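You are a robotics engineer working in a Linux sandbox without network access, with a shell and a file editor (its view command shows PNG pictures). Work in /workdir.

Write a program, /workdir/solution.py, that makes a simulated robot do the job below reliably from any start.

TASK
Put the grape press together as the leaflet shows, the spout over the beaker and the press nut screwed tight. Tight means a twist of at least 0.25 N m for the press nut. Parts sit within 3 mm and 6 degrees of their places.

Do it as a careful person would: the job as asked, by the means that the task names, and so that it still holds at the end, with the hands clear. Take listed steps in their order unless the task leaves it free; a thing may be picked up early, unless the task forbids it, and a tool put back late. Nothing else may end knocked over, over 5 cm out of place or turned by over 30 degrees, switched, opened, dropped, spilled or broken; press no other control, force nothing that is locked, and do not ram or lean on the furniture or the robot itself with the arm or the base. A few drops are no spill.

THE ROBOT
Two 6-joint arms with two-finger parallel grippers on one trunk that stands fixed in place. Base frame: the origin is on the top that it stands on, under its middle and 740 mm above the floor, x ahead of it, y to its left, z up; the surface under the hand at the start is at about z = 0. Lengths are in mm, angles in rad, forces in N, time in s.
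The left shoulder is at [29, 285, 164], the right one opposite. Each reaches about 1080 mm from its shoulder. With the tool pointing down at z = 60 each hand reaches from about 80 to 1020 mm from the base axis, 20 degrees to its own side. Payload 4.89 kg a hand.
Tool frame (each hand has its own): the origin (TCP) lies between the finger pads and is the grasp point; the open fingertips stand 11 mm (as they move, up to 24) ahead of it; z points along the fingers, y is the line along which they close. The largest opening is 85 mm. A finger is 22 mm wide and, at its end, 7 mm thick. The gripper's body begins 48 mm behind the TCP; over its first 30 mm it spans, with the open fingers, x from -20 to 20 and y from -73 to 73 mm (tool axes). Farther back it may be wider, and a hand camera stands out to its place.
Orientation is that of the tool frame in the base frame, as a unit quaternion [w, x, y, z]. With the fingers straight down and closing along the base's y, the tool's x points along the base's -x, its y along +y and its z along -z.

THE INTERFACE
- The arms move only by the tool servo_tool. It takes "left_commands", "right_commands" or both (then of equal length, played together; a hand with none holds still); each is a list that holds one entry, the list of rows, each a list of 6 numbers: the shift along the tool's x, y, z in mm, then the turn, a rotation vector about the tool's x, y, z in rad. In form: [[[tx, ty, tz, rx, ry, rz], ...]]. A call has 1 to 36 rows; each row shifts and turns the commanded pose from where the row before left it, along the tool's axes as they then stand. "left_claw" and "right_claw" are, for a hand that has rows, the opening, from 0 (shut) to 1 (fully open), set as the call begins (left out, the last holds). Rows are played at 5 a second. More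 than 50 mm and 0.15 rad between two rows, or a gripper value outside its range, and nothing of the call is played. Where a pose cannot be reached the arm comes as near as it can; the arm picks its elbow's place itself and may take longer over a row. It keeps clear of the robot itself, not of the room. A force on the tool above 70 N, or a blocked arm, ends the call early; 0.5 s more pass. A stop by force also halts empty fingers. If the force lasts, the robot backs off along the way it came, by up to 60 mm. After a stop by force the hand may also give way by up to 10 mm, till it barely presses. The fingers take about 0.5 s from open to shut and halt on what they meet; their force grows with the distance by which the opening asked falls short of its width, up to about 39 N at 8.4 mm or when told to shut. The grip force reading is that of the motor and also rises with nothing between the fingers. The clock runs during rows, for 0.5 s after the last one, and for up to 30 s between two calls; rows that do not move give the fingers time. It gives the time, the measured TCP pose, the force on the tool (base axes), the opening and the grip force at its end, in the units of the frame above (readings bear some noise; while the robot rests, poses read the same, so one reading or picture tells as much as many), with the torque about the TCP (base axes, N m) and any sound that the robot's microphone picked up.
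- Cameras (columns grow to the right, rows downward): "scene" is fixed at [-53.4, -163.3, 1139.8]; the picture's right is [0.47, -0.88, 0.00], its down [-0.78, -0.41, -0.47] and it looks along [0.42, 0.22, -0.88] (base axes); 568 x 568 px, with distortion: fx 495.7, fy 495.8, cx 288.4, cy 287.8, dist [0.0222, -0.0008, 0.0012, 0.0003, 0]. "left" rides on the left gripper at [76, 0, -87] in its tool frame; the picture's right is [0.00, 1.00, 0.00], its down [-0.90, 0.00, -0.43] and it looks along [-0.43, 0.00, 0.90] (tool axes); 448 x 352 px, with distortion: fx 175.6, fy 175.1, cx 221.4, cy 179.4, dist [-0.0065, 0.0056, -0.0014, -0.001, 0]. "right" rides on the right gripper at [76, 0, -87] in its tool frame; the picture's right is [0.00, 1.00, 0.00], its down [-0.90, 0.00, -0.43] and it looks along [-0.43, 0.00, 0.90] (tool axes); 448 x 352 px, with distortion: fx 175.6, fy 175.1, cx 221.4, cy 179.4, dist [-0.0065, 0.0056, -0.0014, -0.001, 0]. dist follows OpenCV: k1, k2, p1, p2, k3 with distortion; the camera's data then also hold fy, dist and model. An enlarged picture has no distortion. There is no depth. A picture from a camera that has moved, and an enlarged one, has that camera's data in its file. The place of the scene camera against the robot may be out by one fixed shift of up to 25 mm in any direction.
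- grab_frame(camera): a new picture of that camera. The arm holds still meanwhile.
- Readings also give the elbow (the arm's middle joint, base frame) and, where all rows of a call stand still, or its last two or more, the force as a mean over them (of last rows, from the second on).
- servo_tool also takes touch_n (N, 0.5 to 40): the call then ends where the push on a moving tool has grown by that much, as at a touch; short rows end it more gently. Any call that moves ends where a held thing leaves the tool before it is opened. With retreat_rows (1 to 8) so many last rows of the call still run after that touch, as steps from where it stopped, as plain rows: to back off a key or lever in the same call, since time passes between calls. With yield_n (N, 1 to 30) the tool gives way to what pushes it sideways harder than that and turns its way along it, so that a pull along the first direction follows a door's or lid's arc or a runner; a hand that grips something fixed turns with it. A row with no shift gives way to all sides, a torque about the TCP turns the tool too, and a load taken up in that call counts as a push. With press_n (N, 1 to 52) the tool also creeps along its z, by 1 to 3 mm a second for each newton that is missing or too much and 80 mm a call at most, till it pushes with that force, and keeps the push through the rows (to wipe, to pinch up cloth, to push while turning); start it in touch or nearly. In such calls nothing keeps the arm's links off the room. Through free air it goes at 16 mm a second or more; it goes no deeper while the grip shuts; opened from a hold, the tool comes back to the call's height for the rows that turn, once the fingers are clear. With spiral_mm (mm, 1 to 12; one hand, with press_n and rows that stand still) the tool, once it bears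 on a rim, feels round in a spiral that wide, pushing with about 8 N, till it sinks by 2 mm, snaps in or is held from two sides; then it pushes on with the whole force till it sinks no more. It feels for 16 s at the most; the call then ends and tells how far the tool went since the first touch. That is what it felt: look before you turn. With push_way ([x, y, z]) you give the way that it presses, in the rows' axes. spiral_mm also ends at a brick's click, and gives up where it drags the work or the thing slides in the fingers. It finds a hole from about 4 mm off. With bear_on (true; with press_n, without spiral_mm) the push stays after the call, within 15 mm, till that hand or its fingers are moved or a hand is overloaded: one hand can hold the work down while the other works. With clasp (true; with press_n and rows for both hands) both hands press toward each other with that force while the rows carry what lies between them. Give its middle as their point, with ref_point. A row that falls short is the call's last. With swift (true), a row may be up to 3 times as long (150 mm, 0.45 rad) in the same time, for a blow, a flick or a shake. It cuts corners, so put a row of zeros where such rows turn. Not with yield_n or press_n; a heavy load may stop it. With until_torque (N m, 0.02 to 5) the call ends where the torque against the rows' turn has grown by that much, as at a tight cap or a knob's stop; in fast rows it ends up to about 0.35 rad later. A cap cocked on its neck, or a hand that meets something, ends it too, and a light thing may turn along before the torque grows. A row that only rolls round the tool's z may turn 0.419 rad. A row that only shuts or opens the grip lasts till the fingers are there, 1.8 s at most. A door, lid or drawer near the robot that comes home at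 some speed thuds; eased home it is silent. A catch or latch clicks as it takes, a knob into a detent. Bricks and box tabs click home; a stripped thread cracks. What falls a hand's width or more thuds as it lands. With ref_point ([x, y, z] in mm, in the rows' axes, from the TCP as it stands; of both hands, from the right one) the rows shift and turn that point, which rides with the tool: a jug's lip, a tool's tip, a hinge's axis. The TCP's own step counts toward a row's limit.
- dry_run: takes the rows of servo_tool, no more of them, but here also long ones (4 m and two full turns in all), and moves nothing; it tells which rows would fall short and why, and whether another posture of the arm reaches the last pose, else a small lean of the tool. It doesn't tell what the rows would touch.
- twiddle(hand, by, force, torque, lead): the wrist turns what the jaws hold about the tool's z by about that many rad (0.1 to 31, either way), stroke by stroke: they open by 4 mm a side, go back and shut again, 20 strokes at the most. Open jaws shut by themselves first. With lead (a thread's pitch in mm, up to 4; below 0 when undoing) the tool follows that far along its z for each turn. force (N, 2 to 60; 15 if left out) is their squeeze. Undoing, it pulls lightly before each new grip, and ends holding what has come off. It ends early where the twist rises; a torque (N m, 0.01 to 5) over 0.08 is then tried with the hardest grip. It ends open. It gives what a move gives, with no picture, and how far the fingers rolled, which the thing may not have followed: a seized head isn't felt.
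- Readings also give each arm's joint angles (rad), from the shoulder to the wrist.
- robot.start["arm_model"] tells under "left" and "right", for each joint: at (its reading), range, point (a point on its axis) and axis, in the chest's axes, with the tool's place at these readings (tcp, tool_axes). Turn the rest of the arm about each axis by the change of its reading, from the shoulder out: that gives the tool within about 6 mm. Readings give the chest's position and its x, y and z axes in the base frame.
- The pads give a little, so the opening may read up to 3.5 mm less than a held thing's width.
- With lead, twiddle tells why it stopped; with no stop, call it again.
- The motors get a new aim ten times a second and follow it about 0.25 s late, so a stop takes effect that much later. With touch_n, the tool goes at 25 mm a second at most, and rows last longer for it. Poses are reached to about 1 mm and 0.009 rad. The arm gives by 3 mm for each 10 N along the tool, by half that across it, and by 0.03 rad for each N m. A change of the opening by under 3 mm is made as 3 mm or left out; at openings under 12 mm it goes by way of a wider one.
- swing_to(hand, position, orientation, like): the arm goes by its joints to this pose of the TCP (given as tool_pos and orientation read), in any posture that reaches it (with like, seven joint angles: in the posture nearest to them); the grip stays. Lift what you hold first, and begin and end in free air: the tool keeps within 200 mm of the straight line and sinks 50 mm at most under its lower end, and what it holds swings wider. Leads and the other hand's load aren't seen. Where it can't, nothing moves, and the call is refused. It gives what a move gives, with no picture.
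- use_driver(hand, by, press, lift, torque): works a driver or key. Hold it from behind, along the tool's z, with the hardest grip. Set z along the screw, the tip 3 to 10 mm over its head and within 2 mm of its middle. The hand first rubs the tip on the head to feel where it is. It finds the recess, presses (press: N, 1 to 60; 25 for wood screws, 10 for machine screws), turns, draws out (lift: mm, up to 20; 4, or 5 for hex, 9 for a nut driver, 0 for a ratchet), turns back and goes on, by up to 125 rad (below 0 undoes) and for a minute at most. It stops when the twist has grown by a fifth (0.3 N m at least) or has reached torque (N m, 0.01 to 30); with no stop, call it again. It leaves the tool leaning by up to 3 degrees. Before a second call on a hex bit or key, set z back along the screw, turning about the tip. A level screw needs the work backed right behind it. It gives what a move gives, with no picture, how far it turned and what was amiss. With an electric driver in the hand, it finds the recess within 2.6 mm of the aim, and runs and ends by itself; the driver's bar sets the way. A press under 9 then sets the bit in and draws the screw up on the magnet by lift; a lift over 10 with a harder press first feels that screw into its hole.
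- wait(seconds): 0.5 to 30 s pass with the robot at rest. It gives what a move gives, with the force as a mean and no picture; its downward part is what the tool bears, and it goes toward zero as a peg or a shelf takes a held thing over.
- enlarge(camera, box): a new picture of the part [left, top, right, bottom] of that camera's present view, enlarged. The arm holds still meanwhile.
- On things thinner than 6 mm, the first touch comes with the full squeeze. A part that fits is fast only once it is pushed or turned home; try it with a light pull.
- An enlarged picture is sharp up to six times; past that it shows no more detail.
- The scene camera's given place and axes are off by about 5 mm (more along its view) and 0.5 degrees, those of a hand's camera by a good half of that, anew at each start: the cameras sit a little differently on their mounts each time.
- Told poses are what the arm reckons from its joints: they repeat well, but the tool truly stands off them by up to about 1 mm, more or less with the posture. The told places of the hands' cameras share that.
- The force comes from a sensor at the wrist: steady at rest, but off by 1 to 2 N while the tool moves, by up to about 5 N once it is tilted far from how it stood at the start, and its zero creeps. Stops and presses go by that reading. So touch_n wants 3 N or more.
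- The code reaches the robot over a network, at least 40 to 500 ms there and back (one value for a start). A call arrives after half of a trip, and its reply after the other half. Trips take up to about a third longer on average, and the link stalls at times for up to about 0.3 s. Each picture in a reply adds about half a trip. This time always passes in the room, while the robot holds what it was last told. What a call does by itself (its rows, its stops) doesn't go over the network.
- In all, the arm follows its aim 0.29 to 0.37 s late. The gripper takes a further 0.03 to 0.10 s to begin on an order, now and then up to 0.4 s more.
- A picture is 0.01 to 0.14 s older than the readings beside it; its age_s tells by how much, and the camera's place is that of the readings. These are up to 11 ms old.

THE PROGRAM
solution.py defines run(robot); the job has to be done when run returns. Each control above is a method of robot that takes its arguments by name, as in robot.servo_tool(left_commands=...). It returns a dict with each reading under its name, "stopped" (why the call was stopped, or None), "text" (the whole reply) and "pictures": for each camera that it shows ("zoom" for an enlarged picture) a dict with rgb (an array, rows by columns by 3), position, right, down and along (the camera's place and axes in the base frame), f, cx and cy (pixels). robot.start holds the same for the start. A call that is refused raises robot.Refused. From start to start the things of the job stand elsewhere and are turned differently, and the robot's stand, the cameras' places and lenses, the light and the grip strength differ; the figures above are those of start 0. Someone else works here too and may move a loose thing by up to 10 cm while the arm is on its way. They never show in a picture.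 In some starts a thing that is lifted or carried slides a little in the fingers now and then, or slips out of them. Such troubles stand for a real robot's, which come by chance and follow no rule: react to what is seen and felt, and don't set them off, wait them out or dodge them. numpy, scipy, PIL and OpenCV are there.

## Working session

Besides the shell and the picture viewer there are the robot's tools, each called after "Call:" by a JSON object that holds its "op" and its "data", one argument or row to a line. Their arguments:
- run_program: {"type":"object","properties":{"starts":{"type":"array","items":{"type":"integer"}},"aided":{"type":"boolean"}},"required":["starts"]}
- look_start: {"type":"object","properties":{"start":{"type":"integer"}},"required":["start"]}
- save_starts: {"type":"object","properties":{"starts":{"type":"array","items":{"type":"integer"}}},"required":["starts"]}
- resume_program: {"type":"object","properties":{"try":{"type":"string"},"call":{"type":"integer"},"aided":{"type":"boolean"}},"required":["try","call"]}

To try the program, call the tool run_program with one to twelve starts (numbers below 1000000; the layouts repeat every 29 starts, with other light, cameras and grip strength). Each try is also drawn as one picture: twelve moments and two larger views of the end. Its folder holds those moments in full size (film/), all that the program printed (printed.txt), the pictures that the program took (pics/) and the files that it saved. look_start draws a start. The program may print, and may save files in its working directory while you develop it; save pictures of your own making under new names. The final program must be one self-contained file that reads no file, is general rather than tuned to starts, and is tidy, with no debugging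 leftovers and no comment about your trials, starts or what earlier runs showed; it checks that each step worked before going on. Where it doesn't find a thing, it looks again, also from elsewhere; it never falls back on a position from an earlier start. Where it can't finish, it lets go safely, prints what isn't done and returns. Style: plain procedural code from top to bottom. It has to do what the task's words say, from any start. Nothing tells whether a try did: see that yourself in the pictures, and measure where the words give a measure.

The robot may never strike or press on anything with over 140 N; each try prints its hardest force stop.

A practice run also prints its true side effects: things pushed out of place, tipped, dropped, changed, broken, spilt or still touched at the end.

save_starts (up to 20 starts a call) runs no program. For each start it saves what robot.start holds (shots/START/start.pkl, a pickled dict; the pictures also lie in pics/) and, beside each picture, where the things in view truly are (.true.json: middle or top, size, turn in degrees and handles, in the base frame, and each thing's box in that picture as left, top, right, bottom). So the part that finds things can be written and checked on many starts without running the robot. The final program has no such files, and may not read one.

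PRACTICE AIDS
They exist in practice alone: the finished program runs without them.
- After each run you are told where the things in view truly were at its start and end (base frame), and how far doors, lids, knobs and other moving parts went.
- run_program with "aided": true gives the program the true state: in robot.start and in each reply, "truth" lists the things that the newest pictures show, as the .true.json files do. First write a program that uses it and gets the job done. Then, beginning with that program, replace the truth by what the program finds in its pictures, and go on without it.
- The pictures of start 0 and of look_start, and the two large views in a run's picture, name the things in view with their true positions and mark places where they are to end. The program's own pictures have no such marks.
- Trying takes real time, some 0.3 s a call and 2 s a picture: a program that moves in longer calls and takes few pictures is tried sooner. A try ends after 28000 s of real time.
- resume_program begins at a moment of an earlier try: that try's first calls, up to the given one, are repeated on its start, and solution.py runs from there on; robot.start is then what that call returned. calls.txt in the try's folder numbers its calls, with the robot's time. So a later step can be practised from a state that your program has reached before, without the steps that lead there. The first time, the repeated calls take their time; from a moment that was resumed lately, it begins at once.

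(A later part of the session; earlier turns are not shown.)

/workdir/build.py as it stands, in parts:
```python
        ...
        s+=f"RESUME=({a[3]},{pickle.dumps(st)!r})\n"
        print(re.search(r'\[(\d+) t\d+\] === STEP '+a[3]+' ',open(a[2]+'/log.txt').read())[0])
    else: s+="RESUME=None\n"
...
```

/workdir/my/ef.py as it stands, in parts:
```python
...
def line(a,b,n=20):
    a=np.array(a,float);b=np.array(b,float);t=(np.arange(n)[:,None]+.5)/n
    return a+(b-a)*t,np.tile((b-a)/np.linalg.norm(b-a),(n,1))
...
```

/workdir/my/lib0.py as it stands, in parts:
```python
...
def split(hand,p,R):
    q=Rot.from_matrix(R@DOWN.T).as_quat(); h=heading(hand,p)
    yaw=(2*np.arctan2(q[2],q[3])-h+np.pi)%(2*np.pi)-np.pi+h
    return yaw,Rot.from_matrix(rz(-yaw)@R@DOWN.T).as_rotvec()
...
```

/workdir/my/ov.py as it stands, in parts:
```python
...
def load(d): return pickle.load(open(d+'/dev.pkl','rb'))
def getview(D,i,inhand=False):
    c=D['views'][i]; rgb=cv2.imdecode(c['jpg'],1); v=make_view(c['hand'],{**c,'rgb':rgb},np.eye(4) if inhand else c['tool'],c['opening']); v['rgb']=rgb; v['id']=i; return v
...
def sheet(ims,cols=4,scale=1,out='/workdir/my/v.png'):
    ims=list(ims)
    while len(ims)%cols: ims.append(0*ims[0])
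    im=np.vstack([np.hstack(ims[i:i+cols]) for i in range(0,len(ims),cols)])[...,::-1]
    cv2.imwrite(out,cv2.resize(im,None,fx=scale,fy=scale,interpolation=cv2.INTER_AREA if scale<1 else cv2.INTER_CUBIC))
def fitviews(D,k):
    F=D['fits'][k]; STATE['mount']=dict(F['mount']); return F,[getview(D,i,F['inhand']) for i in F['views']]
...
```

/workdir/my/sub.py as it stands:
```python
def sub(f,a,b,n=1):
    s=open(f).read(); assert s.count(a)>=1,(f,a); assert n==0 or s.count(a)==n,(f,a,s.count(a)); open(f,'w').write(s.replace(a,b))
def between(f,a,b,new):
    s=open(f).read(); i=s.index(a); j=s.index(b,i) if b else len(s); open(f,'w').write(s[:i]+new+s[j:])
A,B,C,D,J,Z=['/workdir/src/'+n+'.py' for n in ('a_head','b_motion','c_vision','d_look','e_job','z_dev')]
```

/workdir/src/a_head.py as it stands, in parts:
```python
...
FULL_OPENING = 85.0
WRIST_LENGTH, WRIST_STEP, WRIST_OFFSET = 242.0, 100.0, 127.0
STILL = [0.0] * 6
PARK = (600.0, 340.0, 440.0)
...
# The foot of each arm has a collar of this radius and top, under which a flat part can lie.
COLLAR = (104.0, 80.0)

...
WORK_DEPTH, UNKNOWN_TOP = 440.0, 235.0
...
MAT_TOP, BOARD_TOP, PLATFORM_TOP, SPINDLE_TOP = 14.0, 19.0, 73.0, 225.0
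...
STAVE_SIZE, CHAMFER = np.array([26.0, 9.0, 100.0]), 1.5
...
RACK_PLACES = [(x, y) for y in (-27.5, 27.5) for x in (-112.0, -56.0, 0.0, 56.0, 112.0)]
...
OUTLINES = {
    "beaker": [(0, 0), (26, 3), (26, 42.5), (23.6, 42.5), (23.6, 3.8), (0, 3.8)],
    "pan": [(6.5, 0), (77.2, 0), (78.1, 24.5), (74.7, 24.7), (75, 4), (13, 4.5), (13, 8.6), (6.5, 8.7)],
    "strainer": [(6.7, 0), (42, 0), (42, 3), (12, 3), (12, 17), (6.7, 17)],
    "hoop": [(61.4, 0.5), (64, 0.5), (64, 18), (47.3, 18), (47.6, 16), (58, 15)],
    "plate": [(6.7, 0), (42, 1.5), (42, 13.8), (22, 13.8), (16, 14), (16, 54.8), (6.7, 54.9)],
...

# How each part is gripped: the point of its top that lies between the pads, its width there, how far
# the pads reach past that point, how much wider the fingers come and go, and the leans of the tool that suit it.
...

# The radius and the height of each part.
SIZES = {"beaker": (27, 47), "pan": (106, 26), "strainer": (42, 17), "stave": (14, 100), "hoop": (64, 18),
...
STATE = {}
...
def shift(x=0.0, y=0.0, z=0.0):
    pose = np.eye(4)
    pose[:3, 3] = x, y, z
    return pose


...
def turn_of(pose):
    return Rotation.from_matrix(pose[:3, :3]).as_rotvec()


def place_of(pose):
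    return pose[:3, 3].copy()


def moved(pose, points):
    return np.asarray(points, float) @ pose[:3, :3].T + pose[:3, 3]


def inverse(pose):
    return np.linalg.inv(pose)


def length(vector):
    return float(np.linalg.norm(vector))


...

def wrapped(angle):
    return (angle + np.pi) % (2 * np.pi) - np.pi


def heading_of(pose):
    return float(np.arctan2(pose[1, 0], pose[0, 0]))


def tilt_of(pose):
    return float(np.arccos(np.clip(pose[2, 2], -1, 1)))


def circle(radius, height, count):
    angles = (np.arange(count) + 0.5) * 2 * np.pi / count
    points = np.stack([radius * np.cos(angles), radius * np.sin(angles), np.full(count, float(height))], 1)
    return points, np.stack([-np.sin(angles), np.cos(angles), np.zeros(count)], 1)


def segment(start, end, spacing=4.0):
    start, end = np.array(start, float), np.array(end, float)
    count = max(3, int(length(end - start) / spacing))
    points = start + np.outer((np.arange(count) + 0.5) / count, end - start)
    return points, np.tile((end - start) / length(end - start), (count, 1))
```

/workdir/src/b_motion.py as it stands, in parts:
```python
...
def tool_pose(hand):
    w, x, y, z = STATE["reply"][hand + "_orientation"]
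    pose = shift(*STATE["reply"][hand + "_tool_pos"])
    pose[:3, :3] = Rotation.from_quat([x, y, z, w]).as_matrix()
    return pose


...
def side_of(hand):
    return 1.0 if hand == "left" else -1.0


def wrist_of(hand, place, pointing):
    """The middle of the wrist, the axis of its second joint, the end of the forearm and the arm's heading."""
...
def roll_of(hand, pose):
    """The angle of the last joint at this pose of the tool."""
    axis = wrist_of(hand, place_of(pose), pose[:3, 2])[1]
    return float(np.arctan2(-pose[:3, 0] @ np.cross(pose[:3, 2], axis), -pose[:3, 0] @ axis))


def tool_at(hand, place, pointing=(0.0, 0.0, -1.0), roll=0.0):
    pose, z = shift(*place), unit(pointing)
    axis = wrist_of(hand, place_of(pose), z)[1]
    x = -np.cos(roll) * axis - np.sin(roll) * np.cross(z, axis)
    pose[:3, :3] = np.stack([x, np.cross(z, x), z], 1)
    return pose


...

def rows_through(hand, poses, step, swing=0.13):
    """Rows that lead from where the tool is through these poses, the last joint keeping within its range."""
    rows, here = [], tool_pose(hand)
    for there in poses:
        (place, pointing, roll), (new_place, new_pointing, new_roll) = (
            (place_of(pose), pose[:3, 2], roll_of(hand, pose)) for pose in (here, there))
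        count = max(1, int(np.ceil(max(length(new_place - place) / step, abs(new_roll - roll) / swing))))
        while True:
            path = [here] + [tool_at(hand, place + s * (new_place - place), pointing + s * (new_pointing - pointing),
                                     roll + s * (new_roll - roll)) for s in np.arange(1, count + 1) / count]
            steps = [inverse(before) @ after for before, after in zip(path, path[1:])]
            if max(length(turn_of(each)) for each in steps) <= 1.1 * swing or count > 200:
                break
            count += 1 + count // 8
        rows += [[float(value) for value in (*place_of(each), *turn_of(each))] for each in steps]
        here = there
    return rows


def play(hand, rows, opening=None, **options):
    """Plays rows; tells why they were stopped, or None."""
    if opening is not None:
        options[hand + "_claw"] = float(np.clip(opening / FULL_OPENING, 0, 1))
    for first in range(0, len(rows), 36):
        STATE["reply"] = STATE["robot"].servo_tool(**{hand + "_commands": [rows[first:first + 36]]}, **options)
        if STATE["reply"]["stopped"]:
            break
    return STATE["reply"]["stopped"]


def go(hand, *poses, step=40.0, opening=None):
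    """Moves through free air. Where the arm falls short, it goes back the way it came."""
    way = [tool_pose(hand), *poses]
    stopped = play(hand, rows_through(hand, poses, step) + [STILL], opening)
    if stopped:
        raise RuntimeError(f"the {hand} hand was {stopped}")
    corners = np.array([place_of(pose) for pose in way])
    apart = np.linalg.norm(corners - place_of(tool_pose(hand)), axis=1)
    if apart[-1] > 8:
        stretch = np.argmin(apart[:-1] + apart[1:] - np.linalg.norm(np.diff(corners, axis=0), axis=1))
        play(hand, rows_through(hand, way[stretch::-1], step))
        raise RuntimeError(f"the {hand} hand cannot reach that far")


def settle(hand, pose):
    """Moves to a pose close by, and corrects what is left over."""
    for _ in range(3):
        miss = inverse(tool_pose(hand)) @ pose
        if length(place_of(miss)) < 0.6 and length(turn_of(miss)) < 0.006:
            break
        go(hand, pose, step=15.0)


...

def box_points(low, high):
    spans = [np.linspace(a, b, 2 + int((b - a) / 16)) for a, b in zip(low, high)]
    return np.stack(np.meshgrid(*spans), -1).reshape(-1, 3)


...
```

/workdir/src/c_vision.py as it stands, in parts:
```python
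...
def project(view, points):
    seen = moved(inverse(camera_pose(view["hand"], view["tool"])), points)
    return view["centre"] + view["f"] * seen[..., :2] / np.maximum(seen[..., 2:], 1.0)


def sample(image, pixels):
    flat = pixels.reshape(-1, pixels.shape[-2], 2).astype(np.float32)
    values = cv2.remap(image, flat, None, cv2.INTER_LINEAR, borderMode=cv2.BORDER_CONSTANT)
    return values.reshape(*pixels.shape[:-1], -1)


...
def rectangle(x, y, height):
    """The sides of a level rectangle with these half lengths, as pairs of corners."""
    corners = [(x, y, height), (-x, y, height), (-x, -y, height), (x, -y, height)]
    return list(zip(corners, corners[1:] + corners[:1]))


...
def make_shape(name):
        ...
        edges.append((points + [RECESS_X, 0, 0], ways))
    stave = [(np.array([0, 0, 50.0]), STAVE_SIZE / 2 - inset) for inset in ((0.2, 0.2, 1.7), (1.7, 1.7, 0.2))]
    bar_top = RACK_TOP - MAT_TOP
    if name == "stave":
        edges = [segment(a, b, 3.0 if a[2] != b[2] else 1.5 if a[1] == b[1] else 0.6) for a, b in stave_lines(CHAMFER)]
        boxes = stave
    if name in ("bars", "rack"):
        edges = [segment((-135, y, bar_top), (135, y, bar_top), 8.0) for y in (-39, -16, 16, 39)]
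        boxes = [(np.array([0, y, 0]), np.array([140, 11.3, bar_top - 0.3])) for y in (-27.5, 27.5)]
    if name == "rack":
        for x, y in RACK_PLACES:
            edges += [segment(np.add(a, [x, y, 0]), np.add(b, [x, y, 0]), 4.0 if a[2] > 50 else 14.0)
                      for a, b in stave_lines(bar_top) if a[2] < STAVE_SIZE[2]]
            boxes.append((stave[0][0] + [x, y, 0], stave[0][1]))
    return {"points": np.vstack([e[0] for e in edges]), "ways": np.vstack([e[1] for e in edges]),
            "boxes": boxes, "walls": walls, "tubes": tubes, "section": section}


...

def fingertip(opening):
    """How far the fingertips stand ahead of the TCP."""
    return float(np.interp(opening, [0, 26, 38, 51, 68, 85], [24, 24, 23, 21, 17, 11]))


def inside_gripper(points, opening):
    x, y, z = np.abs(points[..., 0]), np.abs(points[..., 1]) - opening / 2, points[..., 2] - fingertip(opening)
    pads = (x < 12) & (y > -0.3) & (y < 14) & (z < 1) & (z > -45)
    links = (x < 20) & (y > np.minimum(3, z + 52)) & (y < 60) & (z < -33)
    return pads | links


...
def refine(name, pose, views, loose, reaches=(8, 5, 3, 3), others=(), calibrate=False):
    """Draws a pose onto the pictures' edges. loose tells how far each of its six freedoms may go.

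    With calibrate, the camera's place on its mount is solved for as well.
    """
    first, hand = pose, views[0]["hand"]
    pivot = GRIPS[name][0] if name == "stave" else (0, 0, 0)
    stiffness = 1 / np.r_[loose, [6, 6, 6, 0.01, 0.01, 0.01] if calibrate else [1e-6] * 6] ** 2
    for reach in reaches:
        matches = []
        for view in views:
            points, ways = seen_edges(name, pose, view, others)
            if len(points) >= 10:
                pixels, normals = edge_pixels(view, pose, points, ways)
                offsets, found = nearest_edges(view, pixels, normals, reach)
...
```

View /workdir/my/v.png

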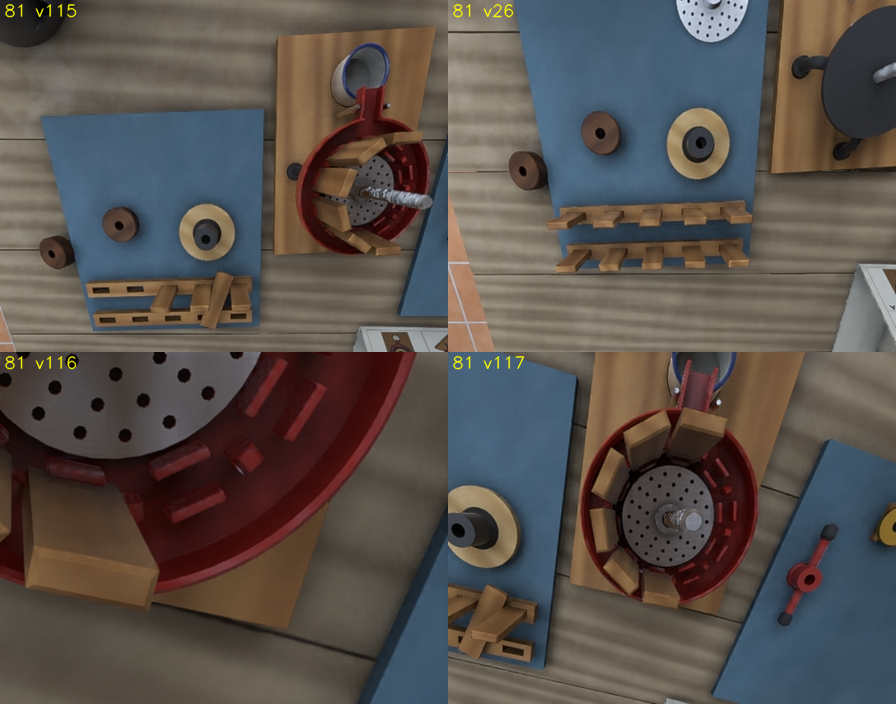

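```bash
cd /workdir && cat > my/t1.py <<'E'
exec(open('/workdir/my/ov.py').read().split("if __name__")[0])
D=load('runs/031_start81'); F,vs=fitviews(D,2); rack=F['pose']
ims=[]
for i in (115,):
    v=getview(D,i)
    x,y=np.meshgrid(np.arange(-160,160,1/3),np.arange(-60,60,1/3))
    P=moved(rack,np.stack([x,y,18+0*x],-1))
    im=sample(v['rgb'],project(v,P)).copy()
    for X in range(-160,161,10): cv2.line(im,((X+160)*3,0),((X+160)*3,10 if X%50 else 25),(255,255,0),1)
    for px,py in RACK_PLACES: cv2.rectangle(im,(int((px-14+160)*3),int((py-5.5+60)*3)),(int((px+14+160)*3),int((py+5.5+60)*3)),(0,255,0),1)
    for py in (-27.5,27.5): cv2.rectangle(im,(int((-135+160)*3),int((py-11.5+60)*3)),(int((135+160)*3),int((py+11.5+60)*3)),(0,255,255),1)
    ims.append(im)
sheet(ims,1,1)
E
python3 my/t1.py; grep -n "rack\|bars" runs/031_start81/printed.txt | head -3; ls runs/031_start81
```

```text
5:stave: no stave is left in the rack
6:stave: no stave is left in the rack
7:stave: no stave is left in the rack
calls.txt
dev.pkl
film
film.png
log.txt
pics
printed.txt
solution.py
state_0.pkl
state_1.pkl
state_10.pkl
state_11.pkl
state_12.pkl
state_13.pkl
state_2.pkl
state_3.pkl
state_4.pkl
state_5.pkl
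state_6.pkl
state_7.pkl
state_8.pkl
state_9.pkl
```

View /workdir/my/v.png

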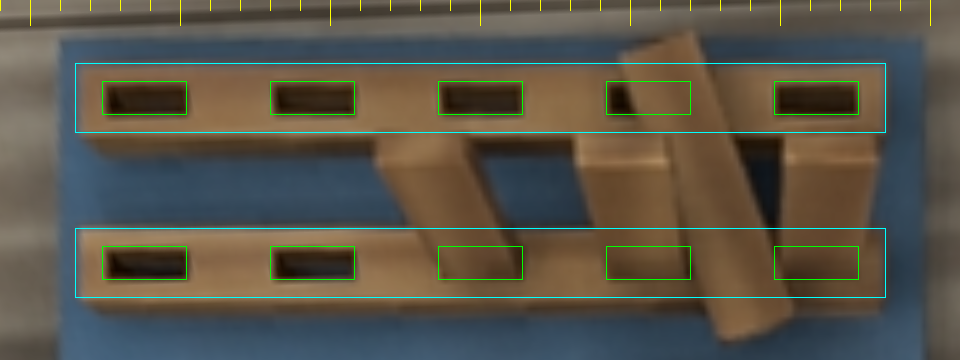

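```bash
cd /workdir && grep -H "RECOVER.* lost" runs/03[01]_*/log.txt | sed 's/runs\///; s/\/log.txt//; s/RECOVER//' ; grep -h "PRINT" runs/031_*/log.txt | sed 's/^[^ ]* [^ ]* PRINT //; s/[0-9]\+/N/g' | cut -c1-120 | sort | uniq -c | sort -rn | head -30
```

```text
030_start34:[154 t263]  left pan lost [406.6 -23.8 242.4] from [403.7 269.1  51.8]
031_start68:[130 t178]  left pan lost [358.5 486.4  74.4] from [358.3 486.5  49. ]
031_start78:[275 t383]  right strainer lost [ 330.5 -129.1  164. ] from [ 331.2 -129.1   43.2]
031_start78:[891 t1271]  left nut lost [356.5 235.1  73.2] from [356.8 235.2  48.2]
031_start78:[921 t1315]  left nut lost [348.  225.5  73.9] from [347.4 225.   48.5]
031_start81:[185 t257]  right strainer lost [ 219.2 -138.2  217.3] from [ 202.5 -170.8   43. ]
031_start81:[214 t293]  right strainer lost [ 209.2 -158.4   68.6] from [ 209.1 -158.6   43.3]
031_start81:[438 t618]  right stave lost [ 407.5 -169.2  365. ] from [ 453.  -309.9  126.8]
031_start86:[727 t1034]  left nut lost [318.4 264.  236.8] from [318.9 263.9  47.6]
     17 stave: no stave is left in the rack
     11 nut: neither hand can take it
      8 strainer: the stand has moved
      8 pan: the fingers met something beside the pan
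      6 washer: neither hand can take it
      6 block: neither hand can take it
      5 hoop: neither hand can take it
      3 washer: the right hand cannot reach that far
      3 strainer: the right hand was stopped in row N (right hand): the held thing left the tool; the commanded pose is now the 
      3 nut: the left hand was stopped in row N (left hand): the held thing left the tool; the commanded pose is now the measure
      2 washer: the right hand was stopped in row N (right hand): the held thing left the tool; the commanded pose is now the me
      2 stave: the right hand cannot reach that far
      2 stave: neither hand can take it
      2 pan: the stand has moved
      2 The press is put together and its nut is tight.
      2 Stopped: the stave could not be put in its place. Not done: stave, hoop, plate, block, block, washer, nut.
      2 Stopped: the nut could not be put in its place. Not done: nut.
      1 washer: the fingers missed the washer
      1 stave: the stave would not go on
      1 stave: the right hand was stopped in row N (right hand): the held thing left the tool; the commanded pose is now the mea
      1 pan: the left hand was stopped in row N (left hand): the held thing left the tool; the commanded pose is now the measure
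      1 block: the block was not found
      1 block: no viewpoint is in reach
      1 beaker: the left hand was stopped in row N (left hand): the held thing left the tool; the commanded pose is now the meas
      1 beaker: the beaker is no longer where it was
      1 Stopped: the washer could not be put in its place. Not done: washer, nut.
      1 Stopped: the strainer could not be put in its place. Not done: strainer, stave, stave, stave, stave, stave, stave, stave
      1 Stopped: the stave could not be put in its place. Not done: stave, stave, stave, hoop, plate, block, block, washer, nut.
      1 Stopped: the pan could not be put in its place. Not done: pan, strainer, stave, stave, stave, stave, stave, stave, stave
      1 Stopped: the hoop could not be put in its place. Not done: hoop, plate, block, block, washer, nut.
```

```bash
cd /workdir && cp -r src src_031 && cat > my/edit.py <<'E'
exec(open('/workdir/my/sub.py').read())
between(A,"# How each part is gripped:","# The radius and the height of each part.",'''# Boxes, each given by two corners, that belong to a thing besides its outline.
BOXES = {
    "stand": [((-176, -95, BOARD_TOP), (95, 95, BOARD_TOP)), ((-91, -20, 94), (-85, 20, 94))],
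    "pan": [((76, -12, 24), (106, 12, 24))],
    "nut": [((-62, -8, 8), (62, 8, 24))],
    "stave": [((-13, -4.5, 0), (13, 4.5, 100))],
    "bars": [((-135, y - 12, 18), (135, y + 12, 18)) for y in (-27.5, 27.5)],
}

# The grips that take a part to its seat: the point of the part that lies between the pads, its width there, how
# far the pads reach past that point, the tool's turns about the part's axis (in degrees) and the tool's leans.
AROUND, TENTHS, ENDS = range(0, 360, 15), range(0, 360, 36), (0, 180)
GRIPS = {
    "beaker": [((0, 0, 46), 52.0, 26.0, AROUND, (0.0, 0.3, -0.3, 0.6, -0.6, 1.1, -1.1))],
    "pan": [((0, y, 25), 3.3, 17.5, TENTHS, (0.0,)) for y in (78, -78)],
    "strainer": [((0, 0, 17), 24.0, 7.7, AROUND, (-0.7, 0.96))],
    "stave": [((0, 0, 100), 9.0, 11.0, ENDS, (0.0,))],
    "hoop": [((0, y, 18), 18.0, 11.0, AROUND, (0.5, 0.65, 0.8, -0.5)) for y in (55, -55)],
    "plate": [((0, 0, 55), 32.0, 12.0, AROUND, (0.0,))],
    "block": [((0, 0, 22), 50.0, 14.0, AROUND, (0.0, 0.25, -0.25, 0.45, -0.45))],
    "washer": [((0, 0, 5), 40.0, 4.4, AROUND, (0.0,)),
               *[((-4 * way, 0, 5), 40.0, 3.0, AROUND, (0.3 * way, 0.55 * way)) for way in (1, -1)]],
    "nut": [((0, 0, 24), 30.0, 14.0, (0, 25, 155, 180, 205, 335), (0.0, 0.45, -0.45, 0.9, -0.9))],
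}

# Grips that only serve to bring an awkwardly lying part to a better place.
STOPGAPS = {
    "strainer": [((0, 0, 17), 24.0, 9.0, AROUND, (0.0, 0.35, -0.35))],
    "stave": [((-4, 0, 80), 26.0, 0.0, (90, 270), (-0.7, -0.85, -1.0)), ((0, 0, 85), 9.0, 0.0, ENDS, (-0.4, -0.7, -1.0))],
    "hoop": [((0, y, 18), 18.0, 11.0, AROUND, (0.0, 0.25, -0.25, 1.0, -0.8)) for y in (55, -55)],
    "plate": [((0, 0, 55), 32.0, 16.0, AROUND, (0.4, -0.4, 0.8, -0.8))],
    "block": [((0, 0, 22), 50.0, 12.0, AROUND, (0.65, -0.65, 0.85, -0.85, 1.05, -1.05))],
    "washer": [((-4 * way, 0, 5), 40.0, 2.0, AROUND, (0.8 * way,)) for way in (1, -1)],
    "nut": [((x, 0, 21), 10.0, 11.0, ENDS, (0.0, 0.4, -0.4)) for x in (32, -32)],
}

# How much wider than a part the fingers come to it, and how much wider they leave it.
LEEWAY = {"beaker": (16, 10), "pan": (10, 9), "strainer": (14, 8), "stave": (11, 5), "hoop": (12, 7),
          "plate": (14, 6), "block": (14, 6), "washer": (14, 8), "nut": (14, 10)}

# What it costs to bring the hand within these margins beside and above other things.
MARGINS = ((2, -2, 20.0), (6, 2, 2.0), (12, 6, 1.0), (20, 12, 0.5))
MAP_CORNER, MAP_SIZE, MAP_CELL = (-100.0, -800.0), (450, 800), 2.0

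''')
sub(A,"WRIST_LENGTH, WRIST_STEP, WRIST_OFFSET = 242.0, 100.0, 127.0","WRIST_LENGTH, WRIST_STEP, WRIST_OFFSET = 242.0, 100.0, 127.0")
sub(A,'''def tilt_of(pose):
    return float(np.arccos(np.clip(pose[2, 2], -1, 1)))
''','''def tilt_of(pose):
    return float(np.arccos(np.clip(pose[2, 2], -1, 1)))


def apart(pose, other):
    return length(place_of(pose) - place_of(other))


def angle_between(pose, other):
    return length(turn_of(inverse(pose) @ other))
''')
between(A,"def wrapped(angle):","def heading_of","")

between(B,"def rows_through(","def play(",'''def blend(hand, start, end, count):
    """So many poses in even steps after start up to end, the last joint keeping within its range."""
    first, last = (np.r_[place_of(pose), pose[:3, 2], roll_of(hand, pose)] for pose in (start, end))
    return [tool_at(hand, each[:3], each[3:6], each[6]) for each in np.linspace(first, last, count + 1)[1:]]


def rows_through(hand, poses, step, swing=0.13):
    """Rows that lead from where the tool is through these poses."""
    rows, here = [], tool_pose(hand)
    for there in poses:
        count = 1 + int(max(apart(here, there) / step, abs(roll_of(hand, there) - roll_of(hand, here)) / swing))
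        while True:
            path = [here, *blend(hand, here, there, count)]
            steps = [inverse(before) @ after for before, after in zip(path, path[1:])]
            if max(length(turn_of(each)) for each in steps) <= 1.1 * swing or count > 200:
                break
            count += 1 + count // 8
        rows += [[float(value) for value in (*place_of(each), *turn_of(each))] for each in steps]
        here = there
    return rows


''')
sub(B,'''    apart = np.linalg.norm(corners - place_of(tool_pose(hand)), axis=1)
    if apart[-1] > 8:
        stretch = np.argmin(apart[:-1] + apart[1:] - np.linalg.norm(np.diff(corners, axis=0), axis=1))''','''    away = np.linalg.norm(corners - place_of(tool_pose(hand)), axis=1)
    if away[-1] > 8:
        stretch = np.argmin(away[:-1] + away[1:] - np.linalg.norm(np.diff(corners, axis=0), axis=1))''')
sub(B,'''        miss = inverse(tool_pose(hand)) @ pose
        if length(place_of(miss)) < 0.6 and length(turn_of(miss)) < 0.006:''','''        if apart(tool_pose(hand), pose) < 0.6 and angle_between(tool_pose(hand), pose) < 0.006:''')
between(B,"def box_points(",None,'''def box_points(low, high, spacing):
    spans = [np.linspace(a, b, 1 + int(np.ceil((b - a) / spacing))) for a, b in zip(low, high)]
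    return np.stack(np.meshgrid(*spans), -1).reshape(-1, 3)


def revolved(outline, spacing):
    """Points that cover the surface of a round thing."""
    rings = [ring for a, b in zip(outline, outline[1:]) for ring in np.linspace(a, b, 2 + int(length(np.subtract(a, b)) / spacing))]
    return np.vstack([circle(radius, height, 1 + int(2 * np.pi * radius / spacing))[0] for radius, height in rings])


BODIES = {name: np.vstack([box_points(*box, MAP_CELL) for box in BOXES.get(name, [])]
                          + ([revolved(OUTLINES[name], MAP_CELL)] if name in OUTLINES else []))
          for name in {**OUTLINES, **BOXES}}
BODIES["collar"] = revolved([(0, COLLAR_TOP), (COLLAR_RADIUS, COLLAR_TOP)], MAP_CELL)
KNUCKLE_BALL = revolved([(0, -60), (42, -42), (60, 0)], 12.0)
GRIPPER_BODY = np.vstack([box_points((-20, -68, -80), (20, 68, -48), 10), box_points((-55, -17, -118), (-30, 17, -80), 10),
                          box_points((62, -24, -115), (97, 24, -82), 10), revolved([(40, -100), (40, -160)], 12.0)])


def fingertip(opening):
    """How far the fingertips stand ahead of the TCP."""
    return float(np.interp(opening, [0, 26, 38, 51, 68, 85], [24, 24, 23, 21, 17, 11]))


def finger_points(opening):
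    half, tip = opening / 2, fingertip(opening)
    finger = np.vstack([box_points((-11, half, -20), (11, half + 13, tip - 6), 5),
                        box_points((-11, half, tip), (11, half + 7, tip), 4),
                        box_points((-19, half, -45), (19, min(73, half + 33), -22), 8)])
    return np.vstack([finger, finger * [1, -1, 1]])


def hand_points(hand, pose, held):
    """Points that fill the wrist, the gripper and what it holds (fingers, load) at a pose of the tool."""
    middle, axis, forearm, _ = wrist_of(hand, place_of(pose), pose[:3, 2])
    wrist = [KNUCKLE_BALL + centre for centre in (middle, middle - WRIST_STEP * axis, forearm)]
    return np.vstack([*wrist, moved(pose, GRIPPER_BODY) - [0, 0, 6], moved(pose, held)])


def fitted_parts(stand):
    """The stand at this pose and what is on it already, as (name, pose)."""
    return [("stand", stand)] + [(name, stand @ seat) for name, seat in STATE["fitted"]]


def loose_things(without=None):
    """The parts that lie about, the rack and the feet of the arms, as (name, pose), but for the part at this pose."""
    things = [(name, shift(z=6) @ pose) for _, name, pose in STATE["loose"]] + [("stave", pose) for pose in STATE["staves"]]
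    things = [(name, pose) for name, pose in things if without is None or apart(pose, without) > 28]
    things += [("collar", shift(*shoulder[:2])) for shoulder in STATE["shoulder"].values()]
    return things + ([] if STATE["rack"] is None else [("bars", STATE["rack"])])


def cells(points):
    return tuple(np.clip((points[:, :2] - MAP_CORNER) / MAP_CELL, 0, np.subtract(MAP_SIZE, 1)).astype(int).T)


def height_map(things):
    heights = np.full(MAP_SIZE, -100.0, np.float32)
    for name, pose in things:
        points = moved(pose, BODIES[name])
        points = points[np.argsort(points[:, 2])]
        heights[cells(points)] = np.maximum(heights[cells(points)], points[:, 2])
    return heights


def widened(heights, margin):
    size = 1 + 2 * int(margin / MAP_CELL)
    return cv2.dilate(heights, cv2.getStructuringElement(cv2.MORPH_ELLIPSE, (size, size)))


def margin_maps(things, ground):
    """For each of MARGINS, the heights that the hand should stay above, with the cost of not doing so."""
    heights = height_map(things)
    return [(np.maximum(widened(heights, beside) + above, ground + above if above <= 2 else -100), cost)
            for beside, above, cost in MARGINS]


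def route(hand, start, end, load=None):
    """Poses that lead over the things on the table; load is a held part's name and its pose in the tool frame."""
    known = hand in STATE["stand"]
    heights = height_map(fitted_parts(STATE["stand"][hand]) + loose_things() if known else [])
    heights = np.maximum(widened(heights, 30), 80 if known else 280)
    held = np.vstack([finger_points(FULL_OPENING), *([moved(load[1], BODIES[load[0]][::7])] if load else [])])
    swing = abs(roll_of(hand, end) - roll_of(hand, start)) + length(end[:3, 2] - start[:3, 2])
    poses = [start, *blend(hand, start, end, 1 + int(max(length((end - start)[:2, 3]) / 20, 8 * swing)))]
    levels = []
    for pose in poses:
        points = hand_points(hand, pose, held)
        tops = np.maximum(heights[cells(points)], UNKNOWN_TOP * (points[:, 0] > WORK_DEPTH + 100))
        sag = 0.15 * np.linalg.norm(points[:, :2] - pose[:2, 3], axis=1)
        levels.append(pose[2, 3] + (tops + 20 + sag - points[:, 2]).max())
    levels[0], levels[-1] = max(levels[0], start[2, 3]), max(levels[-1], end[2, 3])
    hull = []
    for index, level in enumerate(levels):
        while len(hull) > 1 and levels[hull[-1]] <= np.interp(hull[-1], [hull[-2], index], [levels[hull[-2]], level]) + 1:
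            hull.pop()
        hull.append(index)
    return [shift(z=levels[index] - poses[index][2, 3]) @ poses[index] for index in hull] + [end]


def travel(hand, end, opening=None):
    """Goes up, across and down, with a halt before and after the way across."""
    poses = route(hand, tool_pose(hand), end, STATE["load"])
    for leg in (poses[:1], poses[1:-1], poses[-1:]):
        if len(leg) > 1 or apart(leg[0], tool_pose(hand)) > 4 or angle_between(leg[0], tool_pose(hand)) > 0.015:
            go(hand, *leg, opening=opening)


def park(hand):
    place = (PARK[0], side_of(hand) * PARK[1], PARK[2])
    if apart(tool_pose(hand), shift(*place)) > 10:
        travel(hand, tool_at(hand, place), opening=FULL_OPENING)
''')
sub(A,"COLLAR = (104.0, 80.0)","COLLAR_RADIUS, COLLAR_TOP = 104.0, 80.0")
sub(B,"KNUCKLE_BALL","WRIST_BALL",0)
between(C,"def fingertip(opening):","def inside_gripper","")
sub(C,'''    pivot = GRIPS[name][0] if name == "stave" else (0, 0, 0)''','''    pivot = (0, 0, STAVE_SIZE[2] if name == "stave" else 0)''')
sub(C,'''    if name == "rack":
        for x, y in RACK_PLACES:''','''    if name == "bars":
        slots = [np.add(side, [x, y, 0]) for x, y in RACK_PLACES for side in rectangle(13.5, 5, bar_top)]
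        edges += [segment(*side) for side in slots]
        edges += [segment((x, y - 11, bar_top), (x, y + 11, bar_top)) for x in (-134, 134) for y in (-27.5, 27.5)]
    if name == "rack":
        for x, y in RACK_PLACES:''')
sub(C,"np.array([140, 11.3, bar_top - 0.3])","np.array([133.7, 11.3, bar_top - 0.3])")
E
python3 my/edit.py && echo ok
```

```text
ok
```

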